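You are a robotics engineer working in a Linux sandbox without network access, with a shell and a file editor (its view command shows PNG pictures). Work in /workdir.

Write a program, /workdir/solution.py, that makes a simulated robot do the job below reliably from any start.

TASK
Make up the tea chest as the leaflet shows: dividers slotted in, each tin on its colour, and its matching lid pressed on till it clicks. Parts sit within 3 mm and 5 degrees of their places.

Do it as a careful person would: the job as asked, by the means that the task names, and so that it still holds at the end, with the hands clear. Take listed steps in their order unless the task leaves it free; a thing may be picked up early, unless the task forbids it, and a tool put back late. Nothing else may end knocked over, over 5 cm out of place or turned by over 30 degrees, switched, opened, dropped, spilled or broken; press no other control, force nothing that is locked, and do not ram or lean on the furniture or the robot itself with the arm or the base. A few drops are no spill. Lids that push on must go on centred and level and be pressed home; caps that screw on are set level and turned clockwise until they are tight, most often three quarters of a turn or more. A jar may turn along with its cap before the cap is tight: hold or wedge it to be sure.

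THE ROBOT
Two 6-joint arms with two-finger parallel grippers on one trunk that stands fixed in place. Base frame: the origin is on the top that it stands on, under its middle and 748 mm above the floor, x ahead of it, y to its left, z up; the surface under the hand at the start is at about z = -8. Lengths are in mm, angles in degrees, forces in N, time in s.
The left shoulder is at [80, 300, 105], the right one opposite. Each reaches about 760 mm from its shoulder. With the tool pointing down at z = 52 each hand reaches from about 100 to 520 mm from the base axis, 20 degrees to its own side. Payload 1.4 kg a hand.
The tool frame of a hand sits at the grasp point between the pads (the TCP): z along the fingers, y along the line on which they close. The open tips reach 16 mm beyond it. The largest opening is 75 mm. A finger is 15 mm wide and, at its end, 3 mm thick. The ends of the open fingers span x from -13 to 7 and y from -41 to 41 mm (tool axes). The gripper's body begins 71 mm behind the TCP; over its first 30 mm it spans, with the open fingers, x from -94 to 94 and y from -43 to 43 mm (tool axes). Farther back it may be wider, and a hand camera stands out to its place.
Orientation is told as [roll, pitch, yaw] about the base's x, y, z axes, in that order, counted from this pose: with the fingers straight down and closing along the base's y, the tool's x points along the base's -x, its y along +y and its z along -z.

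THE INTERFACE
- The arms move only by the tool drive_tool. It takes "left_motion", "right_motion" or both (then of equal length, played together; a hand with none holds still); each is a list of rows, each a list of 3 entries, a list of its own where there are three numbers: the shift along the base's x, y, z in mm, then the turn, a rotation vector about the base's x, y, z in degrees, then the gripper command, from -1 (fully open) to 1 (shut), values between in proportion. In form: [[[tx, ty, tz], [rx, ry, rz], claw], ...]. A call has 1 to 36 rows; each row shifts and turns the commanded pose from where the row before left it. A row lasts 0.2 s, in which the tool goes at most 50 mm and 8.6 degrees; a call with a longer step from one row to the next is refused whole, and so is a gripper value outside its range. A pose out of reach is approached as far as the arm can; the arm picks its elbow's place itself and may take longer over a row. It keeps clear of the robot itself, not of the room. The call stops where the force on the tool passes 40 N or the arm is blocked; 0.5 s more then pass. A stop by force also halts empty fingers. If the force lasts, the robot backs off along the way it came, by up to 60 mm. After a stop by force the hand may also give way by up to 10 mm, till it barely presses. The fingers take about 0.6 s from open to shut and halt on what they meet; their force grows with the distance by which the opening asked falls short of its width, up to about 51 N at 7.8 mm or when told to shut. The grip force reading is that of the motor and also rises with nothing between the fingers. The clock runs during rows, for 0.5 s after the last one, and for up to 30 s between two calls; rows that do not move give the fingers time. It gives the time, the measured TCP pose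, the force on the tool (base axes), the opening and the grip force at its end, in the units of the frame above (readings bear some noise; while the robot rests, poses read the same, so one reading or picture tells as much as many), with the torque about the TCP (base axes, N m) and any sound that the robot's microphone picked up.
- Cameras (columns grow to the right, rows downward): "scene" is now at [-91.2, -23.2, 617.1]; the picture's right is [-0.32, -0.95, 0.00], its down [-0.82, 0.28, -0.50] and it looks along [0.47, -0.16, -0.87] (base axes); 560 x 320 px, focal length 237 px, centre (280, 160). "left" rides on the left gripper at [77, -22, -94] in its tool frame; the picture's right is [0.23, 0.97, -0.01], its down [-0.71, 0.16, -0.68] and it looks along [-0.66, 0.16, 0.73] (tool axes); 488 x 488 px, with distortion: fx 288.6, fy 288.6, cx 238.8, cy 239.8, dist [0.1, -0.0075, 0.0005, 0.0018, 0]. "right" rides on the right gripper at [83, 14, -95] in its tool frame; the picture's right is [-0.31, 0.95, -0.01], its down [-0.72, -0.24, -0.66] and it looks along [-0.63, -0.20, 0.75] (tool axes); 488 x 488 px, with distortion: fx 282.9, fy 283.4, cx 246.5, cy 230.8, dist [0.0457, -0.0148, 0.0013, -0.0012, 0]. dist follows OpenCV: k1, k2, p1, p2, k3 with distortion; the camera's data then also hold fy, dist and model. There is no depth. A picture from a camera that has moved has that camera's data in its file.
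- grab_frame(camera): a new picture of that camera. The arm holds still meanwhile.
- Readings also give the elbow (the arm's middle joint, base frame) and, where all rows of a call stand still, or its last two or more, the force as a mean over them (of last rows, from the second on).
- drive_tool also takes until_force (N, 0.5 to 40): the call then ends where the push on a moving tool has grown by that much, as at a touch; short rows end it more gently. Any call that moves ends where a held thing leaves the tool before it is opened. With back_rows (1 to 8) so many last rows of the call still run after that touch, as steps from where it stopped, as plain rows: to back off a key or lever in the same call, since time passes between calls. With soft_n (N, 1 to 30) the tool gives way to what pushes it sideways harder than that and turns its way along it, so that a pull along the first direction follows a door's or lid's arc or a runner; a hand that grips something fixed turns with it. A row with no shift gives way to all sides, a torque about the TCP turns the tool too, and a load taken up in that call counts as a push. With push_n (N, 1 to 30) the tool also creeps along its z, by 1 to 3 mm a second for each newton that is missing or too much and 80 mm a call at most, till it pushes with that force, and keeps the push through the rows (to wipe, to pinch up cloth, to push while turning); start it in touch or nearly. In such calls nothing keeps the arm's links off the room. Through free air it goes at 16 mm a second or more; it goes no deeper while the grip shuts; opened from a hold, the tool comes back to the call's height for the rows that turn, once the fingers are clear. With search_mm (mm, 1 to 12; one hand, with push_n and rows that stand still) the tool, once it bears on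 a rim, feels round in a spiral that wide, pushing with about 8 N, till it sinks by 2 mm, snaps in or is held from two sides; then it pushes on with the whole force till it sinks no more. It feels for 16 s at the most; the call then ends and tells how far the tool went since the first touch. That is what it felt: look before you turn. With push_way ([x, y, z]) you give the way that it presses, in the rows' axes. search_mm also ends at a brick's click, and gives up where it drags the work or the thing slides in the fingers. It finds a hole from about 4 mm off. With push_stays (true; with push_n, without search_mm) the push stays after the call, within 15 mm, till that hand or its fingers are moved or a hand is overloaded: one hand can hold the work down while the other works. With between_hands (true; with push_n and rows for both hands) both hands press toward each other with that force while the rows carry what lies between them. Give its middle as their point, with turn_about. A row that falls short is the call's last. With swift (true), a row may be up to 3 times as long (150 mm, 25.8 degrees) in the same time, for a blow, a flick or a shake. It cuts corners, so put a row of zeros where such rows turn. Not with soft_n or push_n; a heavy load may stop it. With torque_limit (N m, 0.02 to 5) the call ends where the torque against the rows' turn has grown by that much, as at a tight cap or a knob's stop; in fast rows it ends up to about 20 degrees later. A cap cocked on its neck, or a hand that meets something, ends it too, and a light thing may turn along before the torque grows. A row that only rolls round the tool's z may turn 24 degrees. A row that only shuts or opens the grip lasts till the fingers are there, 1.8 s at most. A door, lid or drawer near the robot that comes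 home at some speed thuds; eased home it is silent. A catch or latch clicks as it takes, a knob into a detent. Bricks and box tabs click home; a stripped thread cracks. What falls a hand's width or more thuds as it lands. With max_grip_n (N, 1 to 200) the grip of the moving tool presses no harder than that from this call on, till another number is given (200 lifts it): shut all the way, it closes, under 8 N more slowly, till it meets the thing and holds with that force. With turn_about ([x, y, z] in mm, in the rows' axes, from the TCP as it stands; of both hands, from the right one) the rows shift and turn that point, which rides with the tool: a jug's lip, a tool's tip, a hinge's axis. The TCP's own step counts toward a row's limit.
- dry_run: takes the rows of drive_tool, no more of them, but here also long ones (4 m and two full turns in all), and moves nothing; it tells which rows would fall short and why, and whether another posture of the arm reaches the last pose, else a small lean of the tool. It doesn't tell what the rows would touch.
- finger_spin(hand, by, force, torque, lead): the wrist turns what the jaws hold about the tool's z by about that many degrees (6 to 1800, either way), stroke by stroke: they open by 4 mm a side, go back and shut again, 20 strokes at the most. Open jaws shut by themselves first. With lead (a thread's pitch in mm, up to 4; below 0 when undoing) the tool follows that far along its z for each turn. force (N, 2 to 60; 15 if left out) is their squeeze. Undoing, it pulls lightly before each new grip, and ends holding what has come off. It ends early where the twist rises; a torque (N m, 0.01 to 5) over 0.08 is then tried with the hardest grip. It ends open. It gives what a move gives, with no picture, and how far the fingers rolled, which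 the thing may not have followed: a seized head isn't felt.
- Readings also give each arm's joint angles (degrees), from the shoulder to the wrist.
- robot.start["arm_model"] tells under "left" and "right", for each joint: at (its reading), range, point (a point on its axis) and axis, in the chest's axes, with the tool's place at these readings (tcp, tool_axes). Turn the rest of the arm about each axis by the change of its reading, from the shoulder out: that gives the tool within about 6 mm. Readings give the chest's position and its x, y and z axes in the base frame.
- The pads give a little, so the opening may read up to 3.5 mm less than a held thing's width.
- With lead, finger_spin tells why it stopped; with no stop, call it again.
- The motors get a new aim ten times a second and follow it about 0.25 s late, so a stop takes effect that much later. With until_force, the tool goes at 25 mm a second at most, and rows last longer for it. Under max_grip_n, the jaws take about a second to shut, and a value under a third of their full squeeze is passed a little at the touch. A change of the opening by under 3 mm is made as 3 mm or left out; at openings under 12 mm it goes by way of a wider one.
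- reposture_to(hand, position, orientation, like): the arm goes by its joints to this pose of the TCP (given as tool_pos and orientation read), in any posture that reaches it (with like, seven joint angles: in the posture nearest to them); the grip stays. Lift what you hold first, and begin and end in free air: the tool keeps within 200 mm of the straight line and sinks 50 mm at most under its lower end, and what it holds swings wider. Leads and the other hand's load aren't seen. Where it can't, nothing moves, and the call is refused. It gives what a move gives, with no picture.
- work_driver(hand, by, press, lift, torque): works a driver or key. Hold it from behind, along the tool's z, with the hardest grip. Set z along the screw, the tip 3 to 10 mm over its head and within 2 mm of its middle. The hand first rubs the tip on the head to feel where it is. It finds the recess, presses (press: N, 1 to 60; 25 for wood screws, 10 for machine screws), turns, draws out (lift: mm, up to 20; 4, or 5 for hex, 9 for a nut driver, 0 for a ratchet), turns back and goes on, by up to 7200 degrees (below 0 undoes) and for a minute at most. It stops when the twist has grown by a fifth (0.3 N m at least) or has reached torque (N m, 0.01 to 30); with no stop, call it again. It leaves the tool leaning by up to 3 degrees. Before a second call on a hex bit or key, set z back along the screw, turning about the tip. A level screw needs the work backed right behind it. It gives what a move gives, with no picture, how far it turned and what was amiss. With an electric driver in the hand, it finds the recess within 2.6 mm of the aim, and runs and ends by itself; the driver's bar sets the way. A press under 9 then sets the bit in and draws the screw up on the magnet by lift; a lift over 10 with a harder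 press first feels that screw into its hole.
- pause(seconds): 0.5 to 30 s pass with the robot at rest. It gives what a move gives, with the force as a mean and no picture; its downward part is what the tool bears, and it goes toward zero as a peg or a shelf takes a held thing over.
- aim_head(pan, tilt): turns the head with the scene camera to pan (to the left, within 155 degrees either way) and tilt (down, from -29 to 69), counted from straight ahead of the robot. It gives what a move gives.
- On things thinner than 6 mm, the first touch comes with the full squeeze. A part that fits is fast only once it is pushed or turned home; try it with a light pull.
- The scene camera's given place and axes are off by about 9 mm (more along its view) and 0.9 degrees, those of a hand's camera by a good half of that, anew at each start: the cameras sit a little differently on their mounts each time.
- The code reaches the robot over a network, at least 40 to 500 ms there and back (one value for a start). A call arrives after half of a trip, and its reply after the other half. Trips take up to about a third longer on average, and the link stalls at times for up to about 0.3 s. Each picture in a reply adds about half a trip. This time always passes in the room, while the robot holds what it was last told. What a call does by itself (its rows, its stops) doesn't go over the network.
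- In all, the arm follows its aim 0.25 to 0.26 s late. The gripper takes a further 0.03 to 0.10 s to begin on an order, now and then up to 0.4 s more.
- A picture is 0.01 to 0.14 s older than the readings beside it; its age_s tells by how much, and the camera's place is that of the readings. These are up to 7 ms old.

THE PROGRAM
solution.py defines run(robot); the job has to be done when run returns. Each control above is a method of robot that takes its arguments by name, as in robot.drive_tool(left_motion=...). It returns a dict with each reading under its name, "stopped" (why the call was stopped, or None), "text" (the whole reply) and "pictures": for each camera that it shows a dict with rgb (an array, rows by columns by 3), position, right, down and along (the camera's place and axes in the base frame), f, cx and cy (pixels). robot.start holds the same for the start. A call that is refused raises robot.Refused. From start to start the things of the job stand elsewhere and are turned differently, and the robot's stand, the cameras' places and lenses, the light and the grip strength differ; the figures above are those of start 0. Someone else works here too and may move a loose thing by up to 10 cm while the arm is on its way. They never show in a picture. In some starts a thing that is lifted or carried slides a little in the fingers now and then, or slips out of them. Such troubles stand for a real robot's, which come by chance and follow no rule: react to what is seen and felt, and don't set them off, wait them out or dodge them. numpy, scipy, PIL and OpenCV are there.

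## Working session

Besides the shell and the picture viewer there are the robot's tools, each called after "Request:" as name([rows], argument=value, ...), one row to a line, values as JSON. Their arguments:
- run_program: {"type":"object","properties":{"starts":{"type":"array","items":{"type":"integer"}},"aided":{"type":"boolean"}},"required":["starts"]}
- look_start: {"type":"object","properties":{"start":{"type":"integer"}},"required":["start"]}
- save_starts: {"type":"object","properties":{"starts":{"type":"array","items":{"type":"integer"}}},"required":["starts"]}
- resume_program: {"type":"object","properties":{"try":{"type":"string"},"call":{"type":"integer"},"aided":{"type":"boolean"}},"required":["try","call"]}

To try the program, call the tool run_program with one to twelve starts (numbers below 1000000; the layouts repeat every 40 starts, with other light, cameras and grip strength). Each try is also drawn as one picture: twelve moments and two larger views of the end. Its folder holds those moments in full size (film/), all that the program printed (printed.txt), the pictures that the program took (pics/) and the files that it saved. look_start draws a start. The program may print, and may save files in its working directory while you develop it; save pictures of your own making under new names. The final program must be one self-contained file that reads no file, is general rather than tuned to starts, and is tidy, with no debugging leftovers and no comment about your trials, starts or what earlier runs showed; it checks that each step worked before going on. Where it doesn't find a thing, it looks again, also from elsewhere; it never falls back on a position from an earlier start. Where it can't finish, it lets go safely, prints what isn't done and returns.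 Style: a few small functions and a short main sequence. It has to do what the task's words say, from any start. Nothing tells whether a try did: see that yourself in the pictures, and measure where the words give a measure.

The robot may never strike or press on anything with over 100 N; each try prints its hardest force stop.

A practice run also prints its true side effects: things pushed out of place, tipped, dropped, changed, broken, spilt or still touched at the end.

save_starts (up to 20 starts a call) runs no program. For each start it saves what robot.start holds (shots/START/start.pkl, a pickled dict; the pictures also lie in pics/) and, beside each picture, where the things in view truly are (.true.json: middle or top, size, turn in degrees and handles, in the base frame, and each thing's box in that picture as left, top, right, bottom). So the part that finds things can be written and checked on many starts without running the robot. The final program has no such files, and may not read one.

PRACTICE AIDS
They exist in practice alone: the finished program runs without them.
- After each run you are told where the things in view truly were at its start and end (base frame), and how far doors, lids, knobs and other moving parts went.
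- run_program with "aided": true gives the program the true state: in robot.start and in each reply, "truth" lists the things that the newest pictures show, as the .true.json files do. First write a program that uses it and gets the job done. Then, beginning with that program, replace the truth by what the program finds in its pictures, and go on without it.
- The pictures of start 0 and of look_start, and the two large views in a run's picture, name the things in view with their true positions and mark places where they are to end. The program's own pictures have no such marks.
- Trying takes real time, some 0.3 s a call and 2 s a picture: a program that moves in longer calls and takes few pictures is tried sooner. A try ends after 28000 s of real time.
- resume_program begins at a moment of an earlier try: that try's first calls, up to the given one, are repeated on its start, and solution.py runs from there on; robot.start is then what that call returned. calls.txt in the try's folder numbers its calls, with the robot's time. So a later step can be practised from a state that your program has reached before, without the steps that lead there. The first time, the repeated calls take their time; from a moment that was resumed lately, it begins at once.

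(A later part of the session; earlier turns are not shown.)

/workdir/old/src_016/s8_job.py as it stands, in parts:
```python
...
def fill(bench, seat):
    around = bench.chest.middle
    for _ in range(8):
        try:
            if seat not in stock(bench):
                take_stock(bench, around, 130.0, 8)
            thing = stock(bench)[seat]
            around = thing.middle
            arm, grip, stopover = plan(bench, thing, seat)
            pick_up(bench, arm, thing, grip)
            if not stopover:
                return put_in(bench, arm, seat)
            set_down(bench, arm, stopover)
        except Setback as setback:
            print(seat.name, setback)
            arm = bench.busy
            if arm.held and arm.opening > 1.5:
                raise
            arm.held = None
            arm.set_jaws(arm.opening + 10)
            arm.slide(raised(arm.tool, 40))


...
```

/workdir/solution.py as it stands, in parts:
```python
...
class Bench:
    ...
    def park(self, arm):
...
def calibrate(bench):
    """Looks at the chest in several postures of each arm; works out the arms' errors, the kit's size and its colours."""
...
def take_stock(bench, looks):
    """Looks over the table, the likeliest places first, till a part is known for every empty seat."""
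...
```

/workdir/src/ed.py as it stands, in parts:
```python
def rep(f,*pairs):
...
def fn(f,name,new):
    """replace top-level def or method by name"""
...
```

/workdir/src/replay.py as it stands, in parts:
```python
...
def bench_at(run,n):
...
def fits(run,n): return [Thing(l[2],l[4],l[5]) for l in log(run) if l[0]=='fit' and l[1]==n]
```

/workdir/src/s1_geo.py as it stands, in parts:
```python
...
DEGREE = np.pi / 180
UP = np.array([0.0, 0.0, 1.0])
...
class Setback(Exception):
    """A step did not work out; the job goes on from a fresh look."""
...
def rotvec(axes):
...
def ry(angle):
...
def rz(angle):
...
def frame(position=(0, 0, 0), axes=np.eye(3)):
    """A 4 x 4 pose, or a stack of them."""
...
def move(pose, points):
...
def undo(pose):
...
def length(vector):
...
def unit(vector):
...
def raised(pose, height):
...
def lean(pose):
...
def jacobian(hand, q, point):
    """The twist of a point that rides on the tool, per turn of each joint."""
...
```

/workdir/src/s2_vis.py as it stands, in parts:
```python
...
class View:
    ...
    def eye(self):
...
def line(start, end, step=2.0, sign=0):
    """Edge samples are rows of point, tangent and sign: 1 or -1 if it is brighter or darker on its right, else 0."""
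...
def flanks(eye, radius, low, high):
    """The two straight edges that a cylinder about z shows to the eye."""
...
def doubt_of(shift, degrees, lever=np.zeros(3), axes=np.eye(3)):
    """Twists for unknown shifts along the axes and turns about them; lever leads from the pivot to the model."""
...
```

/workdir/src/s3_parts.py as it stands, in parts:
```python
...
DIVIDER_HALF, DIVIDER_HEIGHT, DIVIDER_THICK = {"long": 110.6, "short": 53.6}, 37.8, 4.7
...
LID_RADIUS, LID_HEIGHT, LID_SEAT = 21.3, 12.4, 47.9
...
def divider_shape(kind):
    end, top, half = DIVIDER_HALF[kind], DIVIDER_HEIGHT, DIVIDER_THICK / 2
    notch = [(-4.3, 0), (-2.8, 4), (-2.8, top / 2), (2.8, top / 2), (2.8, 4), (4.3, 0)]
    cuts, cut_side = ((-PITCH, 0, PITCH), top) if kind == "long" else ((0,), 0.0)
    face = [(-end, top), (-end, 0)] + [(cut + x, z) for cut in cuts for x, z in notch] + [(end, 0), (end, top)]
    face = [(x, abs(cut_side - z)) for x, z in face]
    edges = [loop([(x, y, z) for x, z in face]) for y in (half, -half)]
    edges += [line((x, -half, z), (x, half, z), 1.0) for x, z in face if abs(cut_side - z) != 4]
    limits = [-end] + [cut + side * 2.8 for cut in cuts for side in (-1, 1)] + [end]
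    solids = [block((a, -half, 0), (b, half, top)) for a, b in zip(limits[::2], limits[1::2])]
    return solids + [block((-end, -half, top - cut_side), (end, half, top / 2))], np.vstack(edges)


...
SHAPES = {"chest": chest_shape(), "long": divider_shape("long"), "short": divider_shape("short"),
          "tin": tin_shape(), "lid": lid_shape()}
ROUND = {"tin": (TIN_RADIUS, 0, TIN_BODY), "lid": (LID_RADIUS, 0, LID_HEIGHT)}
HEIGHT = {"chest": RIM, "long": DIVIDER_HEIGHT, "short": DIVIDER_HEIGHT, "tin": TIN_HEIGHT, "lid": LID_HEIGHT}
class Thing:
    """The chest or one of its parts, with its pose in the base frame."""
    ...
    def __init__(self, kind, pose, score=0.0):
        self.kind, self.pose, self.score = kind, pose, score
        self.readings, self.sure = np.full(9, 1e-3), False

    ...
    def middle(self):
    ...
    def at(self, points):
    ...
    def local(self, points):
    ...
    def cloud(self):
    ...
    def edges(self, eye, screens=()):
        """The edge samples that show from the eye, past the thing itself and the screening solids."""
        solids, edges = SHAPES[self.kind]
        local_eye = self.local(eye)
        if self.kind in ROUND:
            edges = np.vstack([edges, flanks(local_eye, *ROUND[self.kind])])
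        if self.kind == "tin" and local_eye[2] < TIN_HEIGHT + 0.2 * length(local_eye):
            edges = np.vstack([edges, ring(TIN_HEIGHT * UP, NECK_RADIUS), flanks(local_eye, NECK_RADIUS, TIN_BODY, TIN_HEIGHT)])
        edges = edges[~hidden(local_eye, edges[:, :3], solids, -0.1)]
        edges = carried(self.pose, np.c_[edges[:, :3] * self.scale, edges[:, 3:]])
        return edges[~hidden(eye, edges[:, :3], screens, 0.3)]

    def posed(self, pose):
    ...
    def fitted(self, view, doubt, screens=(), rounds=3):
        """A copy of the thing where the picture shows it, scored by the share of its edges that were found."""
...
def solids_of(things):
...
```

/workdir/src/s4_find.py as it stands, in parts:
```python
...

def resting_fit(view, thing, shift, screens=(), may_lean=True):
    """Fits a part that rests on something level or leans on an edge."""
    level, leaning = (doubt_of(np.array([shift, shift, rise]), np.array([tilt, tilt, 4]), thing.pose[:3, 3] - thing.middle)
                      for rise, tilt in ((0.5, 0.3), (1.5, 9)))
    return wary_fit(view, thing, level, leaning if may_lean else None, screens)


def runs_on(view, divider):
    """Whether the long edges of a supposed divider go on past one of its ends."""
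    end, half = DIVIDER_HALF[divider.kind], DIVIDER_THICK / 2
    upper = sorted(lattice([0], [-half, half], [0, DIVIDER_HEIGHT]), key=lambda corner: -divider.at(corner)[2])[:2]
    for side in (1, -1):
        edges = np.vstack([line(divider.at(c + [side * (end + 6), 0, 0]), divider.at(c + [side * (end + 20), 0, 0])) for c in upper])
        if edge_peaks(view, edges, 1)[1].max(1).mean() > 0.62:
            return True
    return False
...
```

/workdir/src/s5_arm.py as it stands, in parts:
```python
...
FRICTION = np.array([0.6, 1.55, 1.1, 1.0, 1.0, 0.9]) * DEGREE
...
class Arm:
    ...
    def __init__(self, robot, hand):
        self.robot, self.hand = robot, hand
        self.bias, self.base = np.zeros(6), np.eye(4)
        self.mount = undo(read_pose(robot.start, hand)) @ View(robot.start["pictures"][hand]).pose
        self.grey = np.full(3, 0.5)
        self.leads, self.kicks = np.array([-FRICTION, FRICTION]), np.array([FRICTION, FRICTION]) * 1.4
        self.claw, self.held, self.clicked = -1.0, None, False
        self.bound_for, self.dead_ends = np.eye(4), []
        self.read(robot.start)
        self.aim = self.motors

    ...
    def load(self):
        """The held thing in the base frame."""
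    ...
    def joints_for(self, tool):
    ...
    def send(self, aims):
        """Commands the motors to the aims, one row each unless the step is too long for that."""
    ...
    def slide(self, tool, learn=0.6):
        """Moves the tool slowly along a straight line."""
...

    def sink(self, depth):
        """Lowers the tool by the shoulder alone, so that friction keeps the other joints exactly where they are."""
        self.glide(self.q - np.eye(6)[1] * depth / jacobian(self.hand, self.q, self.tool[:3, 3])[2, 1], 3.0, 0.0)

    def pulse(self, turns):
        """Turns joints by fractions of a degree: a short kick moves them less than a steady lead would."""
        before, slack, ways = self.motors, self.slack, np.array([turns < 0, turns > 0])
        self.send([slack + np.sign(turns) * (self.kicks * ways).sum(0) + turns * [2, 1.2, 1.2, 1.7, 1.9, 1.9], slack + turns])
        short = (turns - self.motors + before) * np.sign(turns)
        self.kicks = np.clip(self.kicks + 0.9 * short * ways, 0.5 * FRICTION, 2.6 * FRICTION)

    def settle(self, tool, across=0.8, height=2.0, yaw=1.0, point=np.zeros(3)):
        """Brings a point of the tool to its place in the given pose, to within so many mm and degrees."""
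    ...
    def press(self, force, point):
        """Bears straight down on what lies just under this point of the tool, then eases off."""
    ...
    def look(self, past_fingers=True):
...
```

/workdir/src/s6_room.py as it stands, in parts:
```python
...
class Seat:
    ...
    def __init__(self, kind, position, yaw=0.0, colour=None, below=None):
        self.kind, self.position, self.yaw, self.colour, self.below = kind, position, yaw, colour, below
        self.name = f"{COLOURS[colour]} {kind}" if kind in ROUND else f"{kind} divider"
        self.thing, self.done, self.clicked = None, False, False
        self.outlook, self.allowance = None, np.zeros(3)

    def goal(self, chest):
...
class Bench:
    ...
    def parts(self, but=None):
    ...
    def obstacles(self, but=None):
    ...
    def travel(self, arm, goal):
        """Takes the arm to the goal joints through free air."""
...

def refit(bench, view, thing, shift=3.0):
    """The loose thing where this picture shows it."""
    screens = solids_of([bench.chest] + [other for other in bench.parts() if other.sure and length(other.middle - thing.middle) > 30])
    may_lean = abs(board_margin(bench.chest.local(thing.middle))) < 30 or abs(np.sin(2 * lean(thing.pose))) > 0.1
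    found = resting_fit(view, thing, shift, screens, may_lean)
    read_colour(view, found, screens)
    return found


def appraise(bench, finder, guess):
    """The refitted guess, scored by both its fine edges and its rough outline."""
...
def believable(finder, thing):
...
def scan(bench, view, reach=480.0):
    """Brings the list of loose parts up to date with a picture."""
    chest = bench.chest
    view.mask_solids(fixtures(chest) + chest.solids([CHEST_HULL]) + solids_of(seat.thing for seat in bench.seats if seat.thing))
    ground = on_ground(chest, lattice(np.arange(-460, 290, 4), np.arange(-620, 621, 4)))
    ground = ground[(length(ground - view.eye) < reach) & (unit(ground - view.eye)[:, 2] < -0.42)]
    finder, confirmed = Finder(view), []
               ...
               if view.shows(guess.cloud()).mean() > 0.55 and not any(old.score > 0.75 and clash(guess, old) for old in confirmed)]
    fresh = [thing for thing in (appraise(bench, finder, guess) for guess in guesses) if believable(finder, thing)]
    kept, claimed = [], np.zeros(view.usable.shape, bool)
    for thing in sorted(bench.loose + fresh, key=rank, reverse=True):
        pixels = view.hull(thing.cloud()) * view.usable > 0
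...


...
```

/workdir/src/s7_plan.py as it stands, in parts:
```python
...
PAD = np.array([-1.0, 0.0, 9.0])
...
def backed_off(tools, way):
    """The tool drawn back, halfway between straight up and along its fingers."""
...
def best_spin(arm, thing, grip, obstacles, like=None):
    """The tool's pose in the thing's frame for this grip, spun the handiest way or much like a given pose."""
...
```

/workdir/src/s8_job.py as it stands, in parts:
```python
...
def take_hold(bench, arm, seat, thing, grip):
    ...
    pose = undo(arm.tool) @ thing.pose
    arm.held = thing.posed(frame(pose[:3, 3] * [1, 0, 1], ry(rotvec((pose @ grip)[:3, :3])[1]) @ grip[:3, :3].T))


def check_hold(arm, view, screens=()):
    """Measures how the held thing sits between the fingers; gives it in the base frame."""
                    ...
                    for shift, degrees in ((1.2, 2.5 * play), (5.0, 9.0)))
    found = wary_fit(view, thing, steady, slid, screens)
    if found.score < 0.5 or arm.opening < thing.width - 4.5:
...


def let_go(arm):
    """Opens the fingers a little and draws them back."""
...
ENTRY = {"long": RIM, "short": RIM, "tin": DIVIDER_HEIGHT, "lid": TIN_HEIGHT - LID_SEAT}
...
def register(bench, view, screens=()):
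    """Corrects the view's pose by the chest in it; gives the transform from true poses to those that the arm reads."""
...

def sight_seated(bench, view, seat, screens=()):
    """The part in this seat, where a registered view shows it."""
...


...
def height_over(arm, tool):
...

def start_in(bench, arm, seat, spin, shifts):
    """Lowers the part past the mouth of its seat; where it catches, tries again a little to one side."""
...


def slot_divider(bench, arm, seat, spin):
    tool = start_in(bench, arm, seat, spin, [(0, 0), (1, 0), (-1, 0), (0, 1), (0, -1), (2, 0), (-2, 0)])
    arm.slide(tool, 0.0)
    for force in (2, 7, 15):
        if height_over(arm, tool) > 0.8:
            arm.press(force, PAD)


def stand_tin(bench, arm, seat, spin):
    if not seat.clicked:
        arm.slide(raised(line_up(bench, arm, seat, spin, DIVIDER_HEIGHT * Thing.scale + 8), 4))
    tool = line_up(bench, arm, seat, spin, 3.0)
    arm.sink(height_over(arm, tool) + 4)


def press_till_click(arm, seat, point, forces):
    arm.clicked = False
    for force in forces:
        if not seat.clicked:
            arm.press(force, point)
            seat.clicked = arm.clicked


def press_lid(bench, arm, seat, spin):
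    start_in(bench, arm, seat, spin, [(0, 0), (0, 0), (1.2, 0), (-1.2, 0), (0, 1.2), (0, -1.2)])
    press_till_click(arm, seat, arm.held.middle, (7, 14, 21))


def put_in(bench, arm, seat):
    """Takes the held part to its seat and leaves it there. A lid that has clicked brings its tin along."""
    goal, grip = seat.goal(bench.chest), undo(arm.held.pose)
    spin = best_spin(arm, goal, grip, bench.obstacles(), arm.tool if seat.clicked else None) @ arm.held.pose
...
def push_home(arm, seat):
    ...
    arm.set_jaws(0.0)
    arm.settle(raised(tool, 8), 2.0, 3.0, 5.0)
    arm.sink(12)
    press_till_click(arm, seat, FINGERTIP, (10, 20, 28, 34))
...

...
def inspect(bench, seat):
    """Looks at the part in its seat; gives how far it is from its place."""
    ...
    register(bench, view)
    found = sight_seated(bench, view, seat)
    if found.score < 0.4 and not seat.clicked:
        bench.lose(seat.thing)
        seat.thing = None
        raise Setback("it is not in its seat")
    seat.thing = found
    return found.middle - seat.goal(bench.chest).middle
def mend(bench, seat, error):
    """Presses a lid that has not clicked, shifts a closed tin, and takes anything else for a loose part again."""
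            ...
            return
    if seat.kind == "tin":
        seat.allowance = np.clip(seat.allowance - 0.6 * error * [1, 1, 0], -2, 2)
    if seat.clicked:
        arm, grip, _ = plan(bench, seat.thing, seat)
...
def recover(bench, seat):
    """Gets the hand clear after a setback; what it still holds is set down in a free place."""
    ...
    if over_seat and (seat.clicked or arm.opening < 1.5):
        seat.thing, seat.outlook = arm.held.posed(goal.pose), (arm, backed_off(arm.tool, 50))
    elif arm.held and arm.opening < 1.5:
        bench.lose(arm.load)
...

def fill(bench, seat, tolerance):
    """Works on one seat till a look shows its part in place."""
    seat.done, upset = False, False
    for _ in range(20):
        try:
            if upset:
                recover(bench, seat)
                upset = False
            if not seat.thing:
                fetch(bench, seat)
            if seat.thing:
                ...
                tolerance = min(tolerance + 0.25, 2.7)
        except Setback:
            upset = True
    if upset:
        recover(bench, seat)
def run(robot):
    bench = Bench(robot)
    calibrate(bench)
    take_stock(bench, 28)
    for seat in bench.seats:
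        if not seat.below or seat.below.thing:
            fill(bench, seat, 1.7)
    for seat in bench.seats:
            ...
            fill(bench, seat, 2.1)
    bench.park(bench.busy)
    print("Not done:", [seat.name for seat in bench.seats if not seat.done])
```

```bash
cd /workdir/src; export OMP_NUM_THREADS=1; python3 - <<'E'
from ed import *
rep('s3_parts.py',"""    edges += [line((x, -half, z), (x, half, z), 1.0) for x, z in face if abs(cut_side - z) != 4]
""","""    corners = [(x, np.clip(z, 1.1, top - 0.4)) for x, z in face if abs(x) == end or z == top]
    edges += [line((x, -half, z), (x, half, z), 1.0) for x, z in corners]
""","self.readings, self.sure = np.full(9, 1e-3), False","self.readings, self.sure, self.snug = np.full(9, 1e-3), False, False",
'''        """The edge samples that show from the eye, past the thing itself and the screening solids."""
        solids, edges = SHAPES[self.kind]
        local_eye = self.local(eye)
        if self.kind in ROUND:
            edges = np.vstack([edges, flanks(local_eye, *ROUND[self.kind])])
''','''        """The edge samples that show from the eye, past the thing itself and the screening solids.

        From close by, a divider's short edges count several times. A lid that is snug on its tin shows no lower edge."""
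        solids, edges = SHAPES[self.kind]
        local_eye = self.local(eye)
        if self.kind in DIVIDER_HALF and length(local_eye) < 240:
            edges = np.repeat(edges, np.where(edges[:, 4] > 0.9, 5, 1), 0)
        if self.kind in ROUND:
            edges = np.vstack([edges[edges[:, 2] >= self.snug], flanks(local_eye, *ROUND[self.kind])])
''')
fn('s4_find.py','wary_fit','''
def second_opinion(view, thing, found, doubt, screens, margin=0.07):
    """What was found, unless a fit of the thing within this wider doubt matches clearly better."""
    if found.score < 0.9 - margin:
        other = thing.fitted(view, doubt, screens, 6)
        if other.score > found.score + margin:
            return other
    return found
''')
fn('s4_find.py','resting_fit','''
def resting_fit(view, thing, shift, screens=(), may_lean=True):
    """Fits a part that rests on something level or leans on an edge."""
    level, leaning = (doubt_of(np.array([shift, shift, rise]), np.array([tilt, tilt, 4]), thing.pose[:3, 3] - thing.middle)
                      for rise, tilt in ((0.5, 0.3), (1.5, 9)))
    found = thing.fitted(view, level, screens, 2)
    return second_opinion(view, thing, found, leaning, screens) if may_lean else found


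def upright_fit(view, thing, shift, screens):
    """Fits a level part whose height is known. Its apparent size is not trusted, since blur changes it."""
    ray = unit(thing.at(HEIGHT[thing.kind] * UP) - view.eye)
    found = thing.fitted(view, np.c_[doubt_of(np.array([shift, shift, 0.03]), 0.03), np.r_[shift * ray, 0, 0, 0]], screens)
    return found.posed(frame(ray * (thing.pose - found.pose)[2, 3] / ray[2]) @ found.pose)
''')
fn('s5_arm.py','sink','''
    def sink(self, depth):
        """Lowers the tool this far, or till it rests on something. Only the shoulder turns; friction holds the rest."""
        shoulder = np.eye(6)[1]
        angle = -depth / jacobian(self.hand, self.q, self.tool[:3, 3])[2, 1]
        goal, lead = self.motors[1] + angle, np.ptp(self.leads[:, 1]) / 2
        self.send(self.slack + np.outer(lead + np.linspace(0, angle, int(abs(depth) / 3) + 2), shoulder))
        for _ in range(5):
            if goal - self.motors[1] > 0.12 * DEGREE:
                self.send([self.aim + shoulder * np.clip(goal - self.motors[1], 0.25 * DEGREE, 0.45 * DEGREE)] * 2)
        self.send(np.linspace(self.aim, self.slack, 3)[1:])
''')
rep('s5_arm.py',"self.claw, self.held, self.clicked = -1.0, None, False","self.claw, self.held, self.gripped, self.clicked = -1.0, None, None, False")
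rep('s6_room.py',"""    fresh = [thing for thing in (appraise(bench, finder, guess) for guess in guesses) if believable(finder, thing)]
""","""    fresh = [thing for thing in (appraise(bench, finder, guess) for guess in guesses)
             if believable(finder, thing) and not any(old.sure and alike(old, thing) for old in bench.loose)]
""","def refit(",'''def alike(one, other):
    return one.kind == other.kind and length(one.middle - other.middle) < 9 and one.pose[:3, 2] @ other.pose[:3, 2] > 0.9


def refit(''')
f='s8_job.py'
rep(f,"    arm.held = thing.posed(frame(pose[:3, 3] * [1, 0, 1], ry(rotvec((pose @ grip)[:3, :3])[1]) @ grip[:3, :3].T))",
"    pose = frame(pose[:3, 3] * [1, 0, 1], ry(rotvec((pose @ grip)[:3, :3])[1]) @ grip[:3, :3].T)\n    arm.held = arm.gripped = thing.posed(pose)")
fn(f,'check_hold','''
def check_hold(arm, view, screens=(), turned=1.0):
    """Measures how the held thing sits between the fingers, where it may have slid or, if it was pushed, turned."""
    thing, flat = arm.held.posed(arm.tool @ arm.gripped.pose), arm.held.kind in DIVIDER_HALF
    lever, play = thing.pose[:3, 3] - move(arm.tool, PAD), 0.5 if flat else 0.02
    steady, slid = (doubt_of(np.array([shift, 0.5, shift]), np.array([play, degrees, play]), lever, arm.tool[:3, :3])
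                    for shift, degrees in ((1.0, 1.6 * play), (5.5 / turned, (2.5 if flat else 5.0) * turned)))
    found = second_opinion(view, thing, thing.fitted(view, steady, screens, 2), slid, screens, 0.045 if flat else 0.1)
    if found.score < 0.38 or arm.opening < thing.width - 4.5 + flat * 1.5:
        raise Setback("it does not sit well in the fingers")
    arm.held = found.posed(undo(arm.tool) @ found.pose)
    if length(found.cloud() - thing.cloud()).max() > 4:
        arm.gripped = arm.held
''')
fn(f,'sight_seated','''
def sight_seated(bench, view, seat, thing, screens=()):
    """The part in this seat, where a registered view shows it."""
    screens = solids_of([bench.chest] + bench.parts(seat.thing)) + list(screens)
    goal, shift = seat.goal(bench.chest), 2.0 if seat.kind in ROUND else 0.4
    thing = thing.posed(frame((thing.middle - goal.middle) * [1, 1, 0]) @ goal.pose)
    thing.snug = seat.kind == "lid"
    found = upright_fit(view, thing, shift, screens)
    thing.snug = seat.clicked
    return second_opinion(view, thing, found, doubt_of(np.array([shift, shift, 3]), 2 + 2 * shift), screens, 0.1)
''')
fn(f,'line_up','''
def surroundings(bench, seat):
    return solids_of([bench.chest] + bench.parts(seat.below and seat.below.thing))


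def line_up(bench, arm, seat, spin, height, shift=np.zeros(3)):
    """Holds the part exactly over its seat at this height; gives the tool's pose for the seated part."""
    for _ in range(4):
        view = arm.look()
        check_hold(arm, view, surroundings(bench, seat))
        misreading, goal = register(bench, view, arm.load.solids()), seat.goal(bench.chest).pose
        if seat.kind == "lid":
            tin = sight_seated(bench, view, seat.below, seat.below.thing, arm.load.posed(undo(misreading) @ arm.load.pose).solids())
            goal[:3, 3] = (tin if tin.score > 0.45 and lean(tin.pose) < 0.5 * DEGREE else seat.below.thing).at(LID_SEAT * UP)
        tool, before = misreading @ frame(shift) @ goal @ spin @ undo(arm.held.pose), arm.motors
        arm.settle(raised(tool, height), 0.45, 1.8, 2.0 if seat.kind in ROUND else 0.3, arm.held.pose[:3, 3])
        if np.abs(arm.motors - before).max() < 0.3 * DEGREE:
            break
    return tool
''')
fn(f,'start_in','''
def start_in(bench, arm, seat, spin):
    """Lowers the part past the mouth of its seat. Where it catches, it turns in the fingers, which tells what to mend."""
    entry, depth, shift = ENTRY[seat.kind] * Thing.scale, 4.5 if seat.kind == "lid" else 8.0, np.zeros(3)
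    for sideways in (0, 0, 1.2, -1.2, 0, 2, -2):
        tool = line_up(bench, arm, seat, spin, entry + 4, shift + sideways * arm.tool[:3, 1])
        before = arm.held.cloud()
        arm.sink(height_over(arm, tool) - entry + depth)
        check_hold(arm, arm.look(), surroundings(bench, seat), 2.5)
        risen = (arm.load.cloud() - move(arm.tool, before))[:, 2]
        if np.ptp(risen) < depth and height_over(arm, tool) < entry - depth / 2:
            return tool
        if np.ptp(risen) >= depth:
            shift += unit((arm.load.cloud()[risen.argmax()] - arm.load.middle) * [1, 1, 0]) * (1.8 if seat.kind == "lid" else -1.2)
        arm.slide(raised(arm.tool, depth + 10), 0.0)
        best_spin(arm, seat.goal(bench.chest), undo(arm.held.pose), bench.obstacles())
    raise Setback("it catches on the mouth of its seat")
''')
fn(f,'slot_divider','''
def slot_divider(bench, arm, seat, spin):
    for _ in range(3):
        tool = start_in(bench, arm, seat, spin)
        arm.slide(tool, 0.0)
        for force in (2, 7, 15):
            if height_over(arm, tool) > 0.8:
                arm.press(force, PAD)
        if height_over(arm, tool) < 5:
            return
        arm.slide(raised(tool, 60))
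        check_hold(arm, arm.look(), turned=5.0)
    raise Setback("it sticks in its slots")
''')
fn(f,'stand_tin','''
def centre(bench, arm, seat):
    """Shifts a tin that stands in its cell, still held by its body or its lid, into the middle."""
    for _ in range(3):
        view = arm.look()
        held = arm.load.posed(undo(register(bench, view, arm.load.solids())) @ arm.load.pose)
        found = sight_seated(bench, view, seat, held)
        error = (found.middle - seat.goal(bench.chest).middle) * [1, 1, 0]
        if length(error) < 1.0 or found.score < 0.45:
            return
        tool = frame(-error) @ arm.tool
        arm.slide(raised(tool, 6), 0.0)
        arm.settle(raised(tool, 4), 0.45, 1.8, 2.0)
        arm.sink((arm.tool - tool)[2, 3] + 1)


def stand_tin(bench, arm, seat, spin):
    arm.slide(raised(line_up(bench, arm, seat, spin, DIVIDER_HEIGHT * Thing.scale + 8), 4))
    tool = line_up(bench, arm, seat, spin, 3.5)
    arm.sink(height_over(arm, tool) + 2.5)
    centre(bench, arm, seat)
''')
fn(f,'press_till_click','''
def press_till_click(arm, seat, point, forces):
    for force in forces:
        if not arm.clicked:
            arm.press(force, point)
    seat.clicked = arm.clicked
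''')
fn(f,'press_lid','''
def press_lid(bench, arm, seat, spin):
    arm.clicked = False
    start_in(bench, arm, seat, spin)
    press_till_click(arm, seat, arm.held.middle, (7, 14, 21))
    if seat.clicked:
        centre(bench, arm, seat)
''')
fn(f,'put_in','''
def leave(bench, arm, seat):
    """Lets go of the part in its seat."""
    seat.thing = arm.held.posed(seat.goal(bench.chest).pose)
    seat.outlook = arm, backed_off(arm.tool, 50)
    let_go(arm)


def put_in(bench, arm, seat):
    """Takes the held part to its seat and leaves it there."""
    goal = seat.goal(bench.chest)
    grip = best_spin(arm, goal, undo(arm.held.pose), bench.obstacles())
    bench.travel(arm, arm.joints_for(raised(goal.pose @ grip, ENTRY[seat.kind] + 28)))
    arm.slide(raised(goal.pose @ grip, ENTRY[seat.kind] + 15))
    {"tin": stand_tin, "lid": press_lid}.get(seat.kind, slot_divider)(bench, arm, seat, grip @ arm.held.pose)
    leave(bench, arm, seat)
''')
rep(f,"    arm.settle(raised(tool, 8), 2.0, 3.0, 5.0)\n    arm.sink(12)","    arm.settle(raised(tool, 8), 1.5, 3.0, 5.0)\n    arm.clicked = False\n    arm.sink(9)",
"found = sight_seated(bench, view, seat)\n","found = sight_seated(bench, view, seat, seat.thing)\n",
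"""    if seat.kind == "tin":
        seat.allowance = np.clip(seat.allowance - 0.6 * error * [1, 1, 0], -2, 2)
""","","""        seat.thing = None
        put_in(bench, arm, seat)
""","""        centre(bench, arm, seat)
        leave(bench, arm, seat)
""","""        seat.thing, seat.outlook = arm.held.posed(goal.pose), (arm, backed_off(arm.tool, 50))
    elif arm.held and""","""        return leave(bench, arm, seat)
    if arm.held and""",
"""    seat.done, upset = False, False
    for _ in range(20):
""","""    seat.done, upset, setbacks = False, False, []
    for _ in range(14):
""","""        except Setback:
            upset = True
""","""        except Setback as setback:
            upset, setbacks = True, setbacks + [str(setback)]
            if setbacks.count(setbacks[-1]) > 3:
                break
""","fill(bench, seat, 1.7)","fill(bench, seat, 1.8)")
rep('s6_room.py',"        self.thing, self.done, self.clicked = None, False, False\n        self.outlook, self.allowance = None, np.zeros(3)\n","        self.thing, self.outlook, self.done, self.clicked = None, None, False, False\n")
E
cat fake.py | head -50; grep -n "wary_fit\|allowance" s*.py
```

```text
from dev import *
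from s6_room import *
import time
class R: pass
for s in (6,0,9):
    r=R();r.start=pickle.load(open(f'../shots/{s}/start.pkl','rb'));Thing.scale=1;t=time.time();b=Bench(r)
    for a in b.arms: print(s,Thing.scale,len(b.outlooks(a)[0]),(np.array(b.chest_outlooks(a))/DEGREE).round()[:3].tolist(),time.time()-t)
```

```bash
cd /workdir/src; export OMP_NUM_THREADS=1; python3 - <<'E'
from ed import *
f='s8_job.py'
rep(f,"    thing.snug = seat.clicked\n","    found.snug = thing.snug = seat.clicked\n","""    if upset:
        recover(bench, seat)


def run""","""    if upset:
        persist(recover, bench, seat)


def run""","    calibrate(bench)\n    take_stock(bench, 28)\n","    persist(calibrate, bench)\n    persist(take_stock, bench, 28)\n","    bench.park(bench.busy)\n","    persist(bench.park, bench.busy)\n",
"def fill(",'''def persist(step, *arguments):
    """Tries a step up to three times."""
    for _ in range(3):
        try:
            return step(*arguments)
        except Setback as setback:
            print(f"Setback in {step.__name__}: {setback}")


def fill(''')
E
ls ../runs/017_start3 ../runs/017_start3/film | tr '\n' ' '; cat ../build.sh; ../build.sh s[1-9]_*.py dbg.py; python3 -m pyflakes ../solution.py 2>&1 | head; df -h /workdir | tail -1; du -sh ../runs
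```

```text
../runs/017_start3: calls.txt dbg.txt film film.png log.pkl pics printed.txt solution.py  ../runs/017_start3/film: 00_0s.png 01_48s.png 02_151s.png 03_245s.png 04_406s.png 05_632s.png 06_973s.png 07_1206s.png 08_1486s.png 09_1833s.png 10_2500s.png 11_2887s.png #!/bin/bash
# usage: build.sh files...   (in src)
cd /workdir/src; cat "$@" | grep -v '#DEV$' > ../solution.py; python -m py_compile ../solution.py && wc -l ../solution.py
1831 ../solution.py
python3.13: No module named pyflakes
/dev/vda        252G  6.8G   75G   9% /
2.6G	../runs
```

```bash
cd /workdir/src; export OMP_NUM_THREADS=1; cat > t_mock.py <<'E'
# smoke test: runs the s8 code on a mock arm that repeats one logged picture
from replay import *
import s8_job,traceback
class Rb:
    Refused=KeyError
def mock(run,n):
    b,v=bench_at(run,n);v.rgb=np.float32(v.rgb)
    for a in b.arms:
        a.leads,a.kicks=np.array([-FRICTION,FRICTION]),np.array([FRICTION,FRICTION])*1.4;a.aim=a.motors;a.claw=1;a.clicked=False;a.grey=v.grey
        def send(aims,a=a):
            for x in aims: a.motors=np.clip(a.motors,x-FRICTION,x+FRICTION)
            a.aim=aims[-1]
        a.send=send;a.look=lambda **k:copy.deepcopy(v)
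    return b,v
for run,n in(('017_start8',216),('017_start0',38),('017_start3',int(sys.argv[1]) if (sys:=__import__('sys')).argv[1:] else 90)):
    b,v=mock(run,n);a=b.busy;h=fits(run,n)[0];a.held=a.gripped=h.posed(undo(a.tool)@h.pose)
    seat=min((s for s in b.seats if s.kind==h.kind),key=lambda s:length((s.goal(b.chest).middle-h.middle)[:2]))
    for name,f in (('put_in',lambda:put_in(b,a,seat)),('start_in',lambda:start_in(b,a,seat,frame(axes=rz(rotvec((undo(seat.goal(b.chest).pose)@h.pose)[:3,:3])[2])))),('centre',lambda:centre(b,a,seat)),('leave',lambda:leave(b,a,seat)),('inspect',lambda:inspect(b,seat))):
        a.motors=v.info['motors'];a.held=a.gripped=h.posed(undo(a.tool)@h.pose)
        try: f();print(h.kind,name,'ok')
        except Setback as e: print(h.kind,name,e)
        except Exception: traceback.print_exc()
E
python3 t_mock.py 2>&1 | tail -30
```

```text
lid put_in ok
lid start_in it does not sit well in the fingers
lid centre ok
lid leave ok
lid inspect ok
short put_in ok
short start_in ok
short centre ok
short leave ok
short inspect ok
tin put_in it does not sit well in the fingers
tin start_in it does not sit well in the fingers
tin centre ok
tin leave ok
tin inspect it is not in its seat
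```

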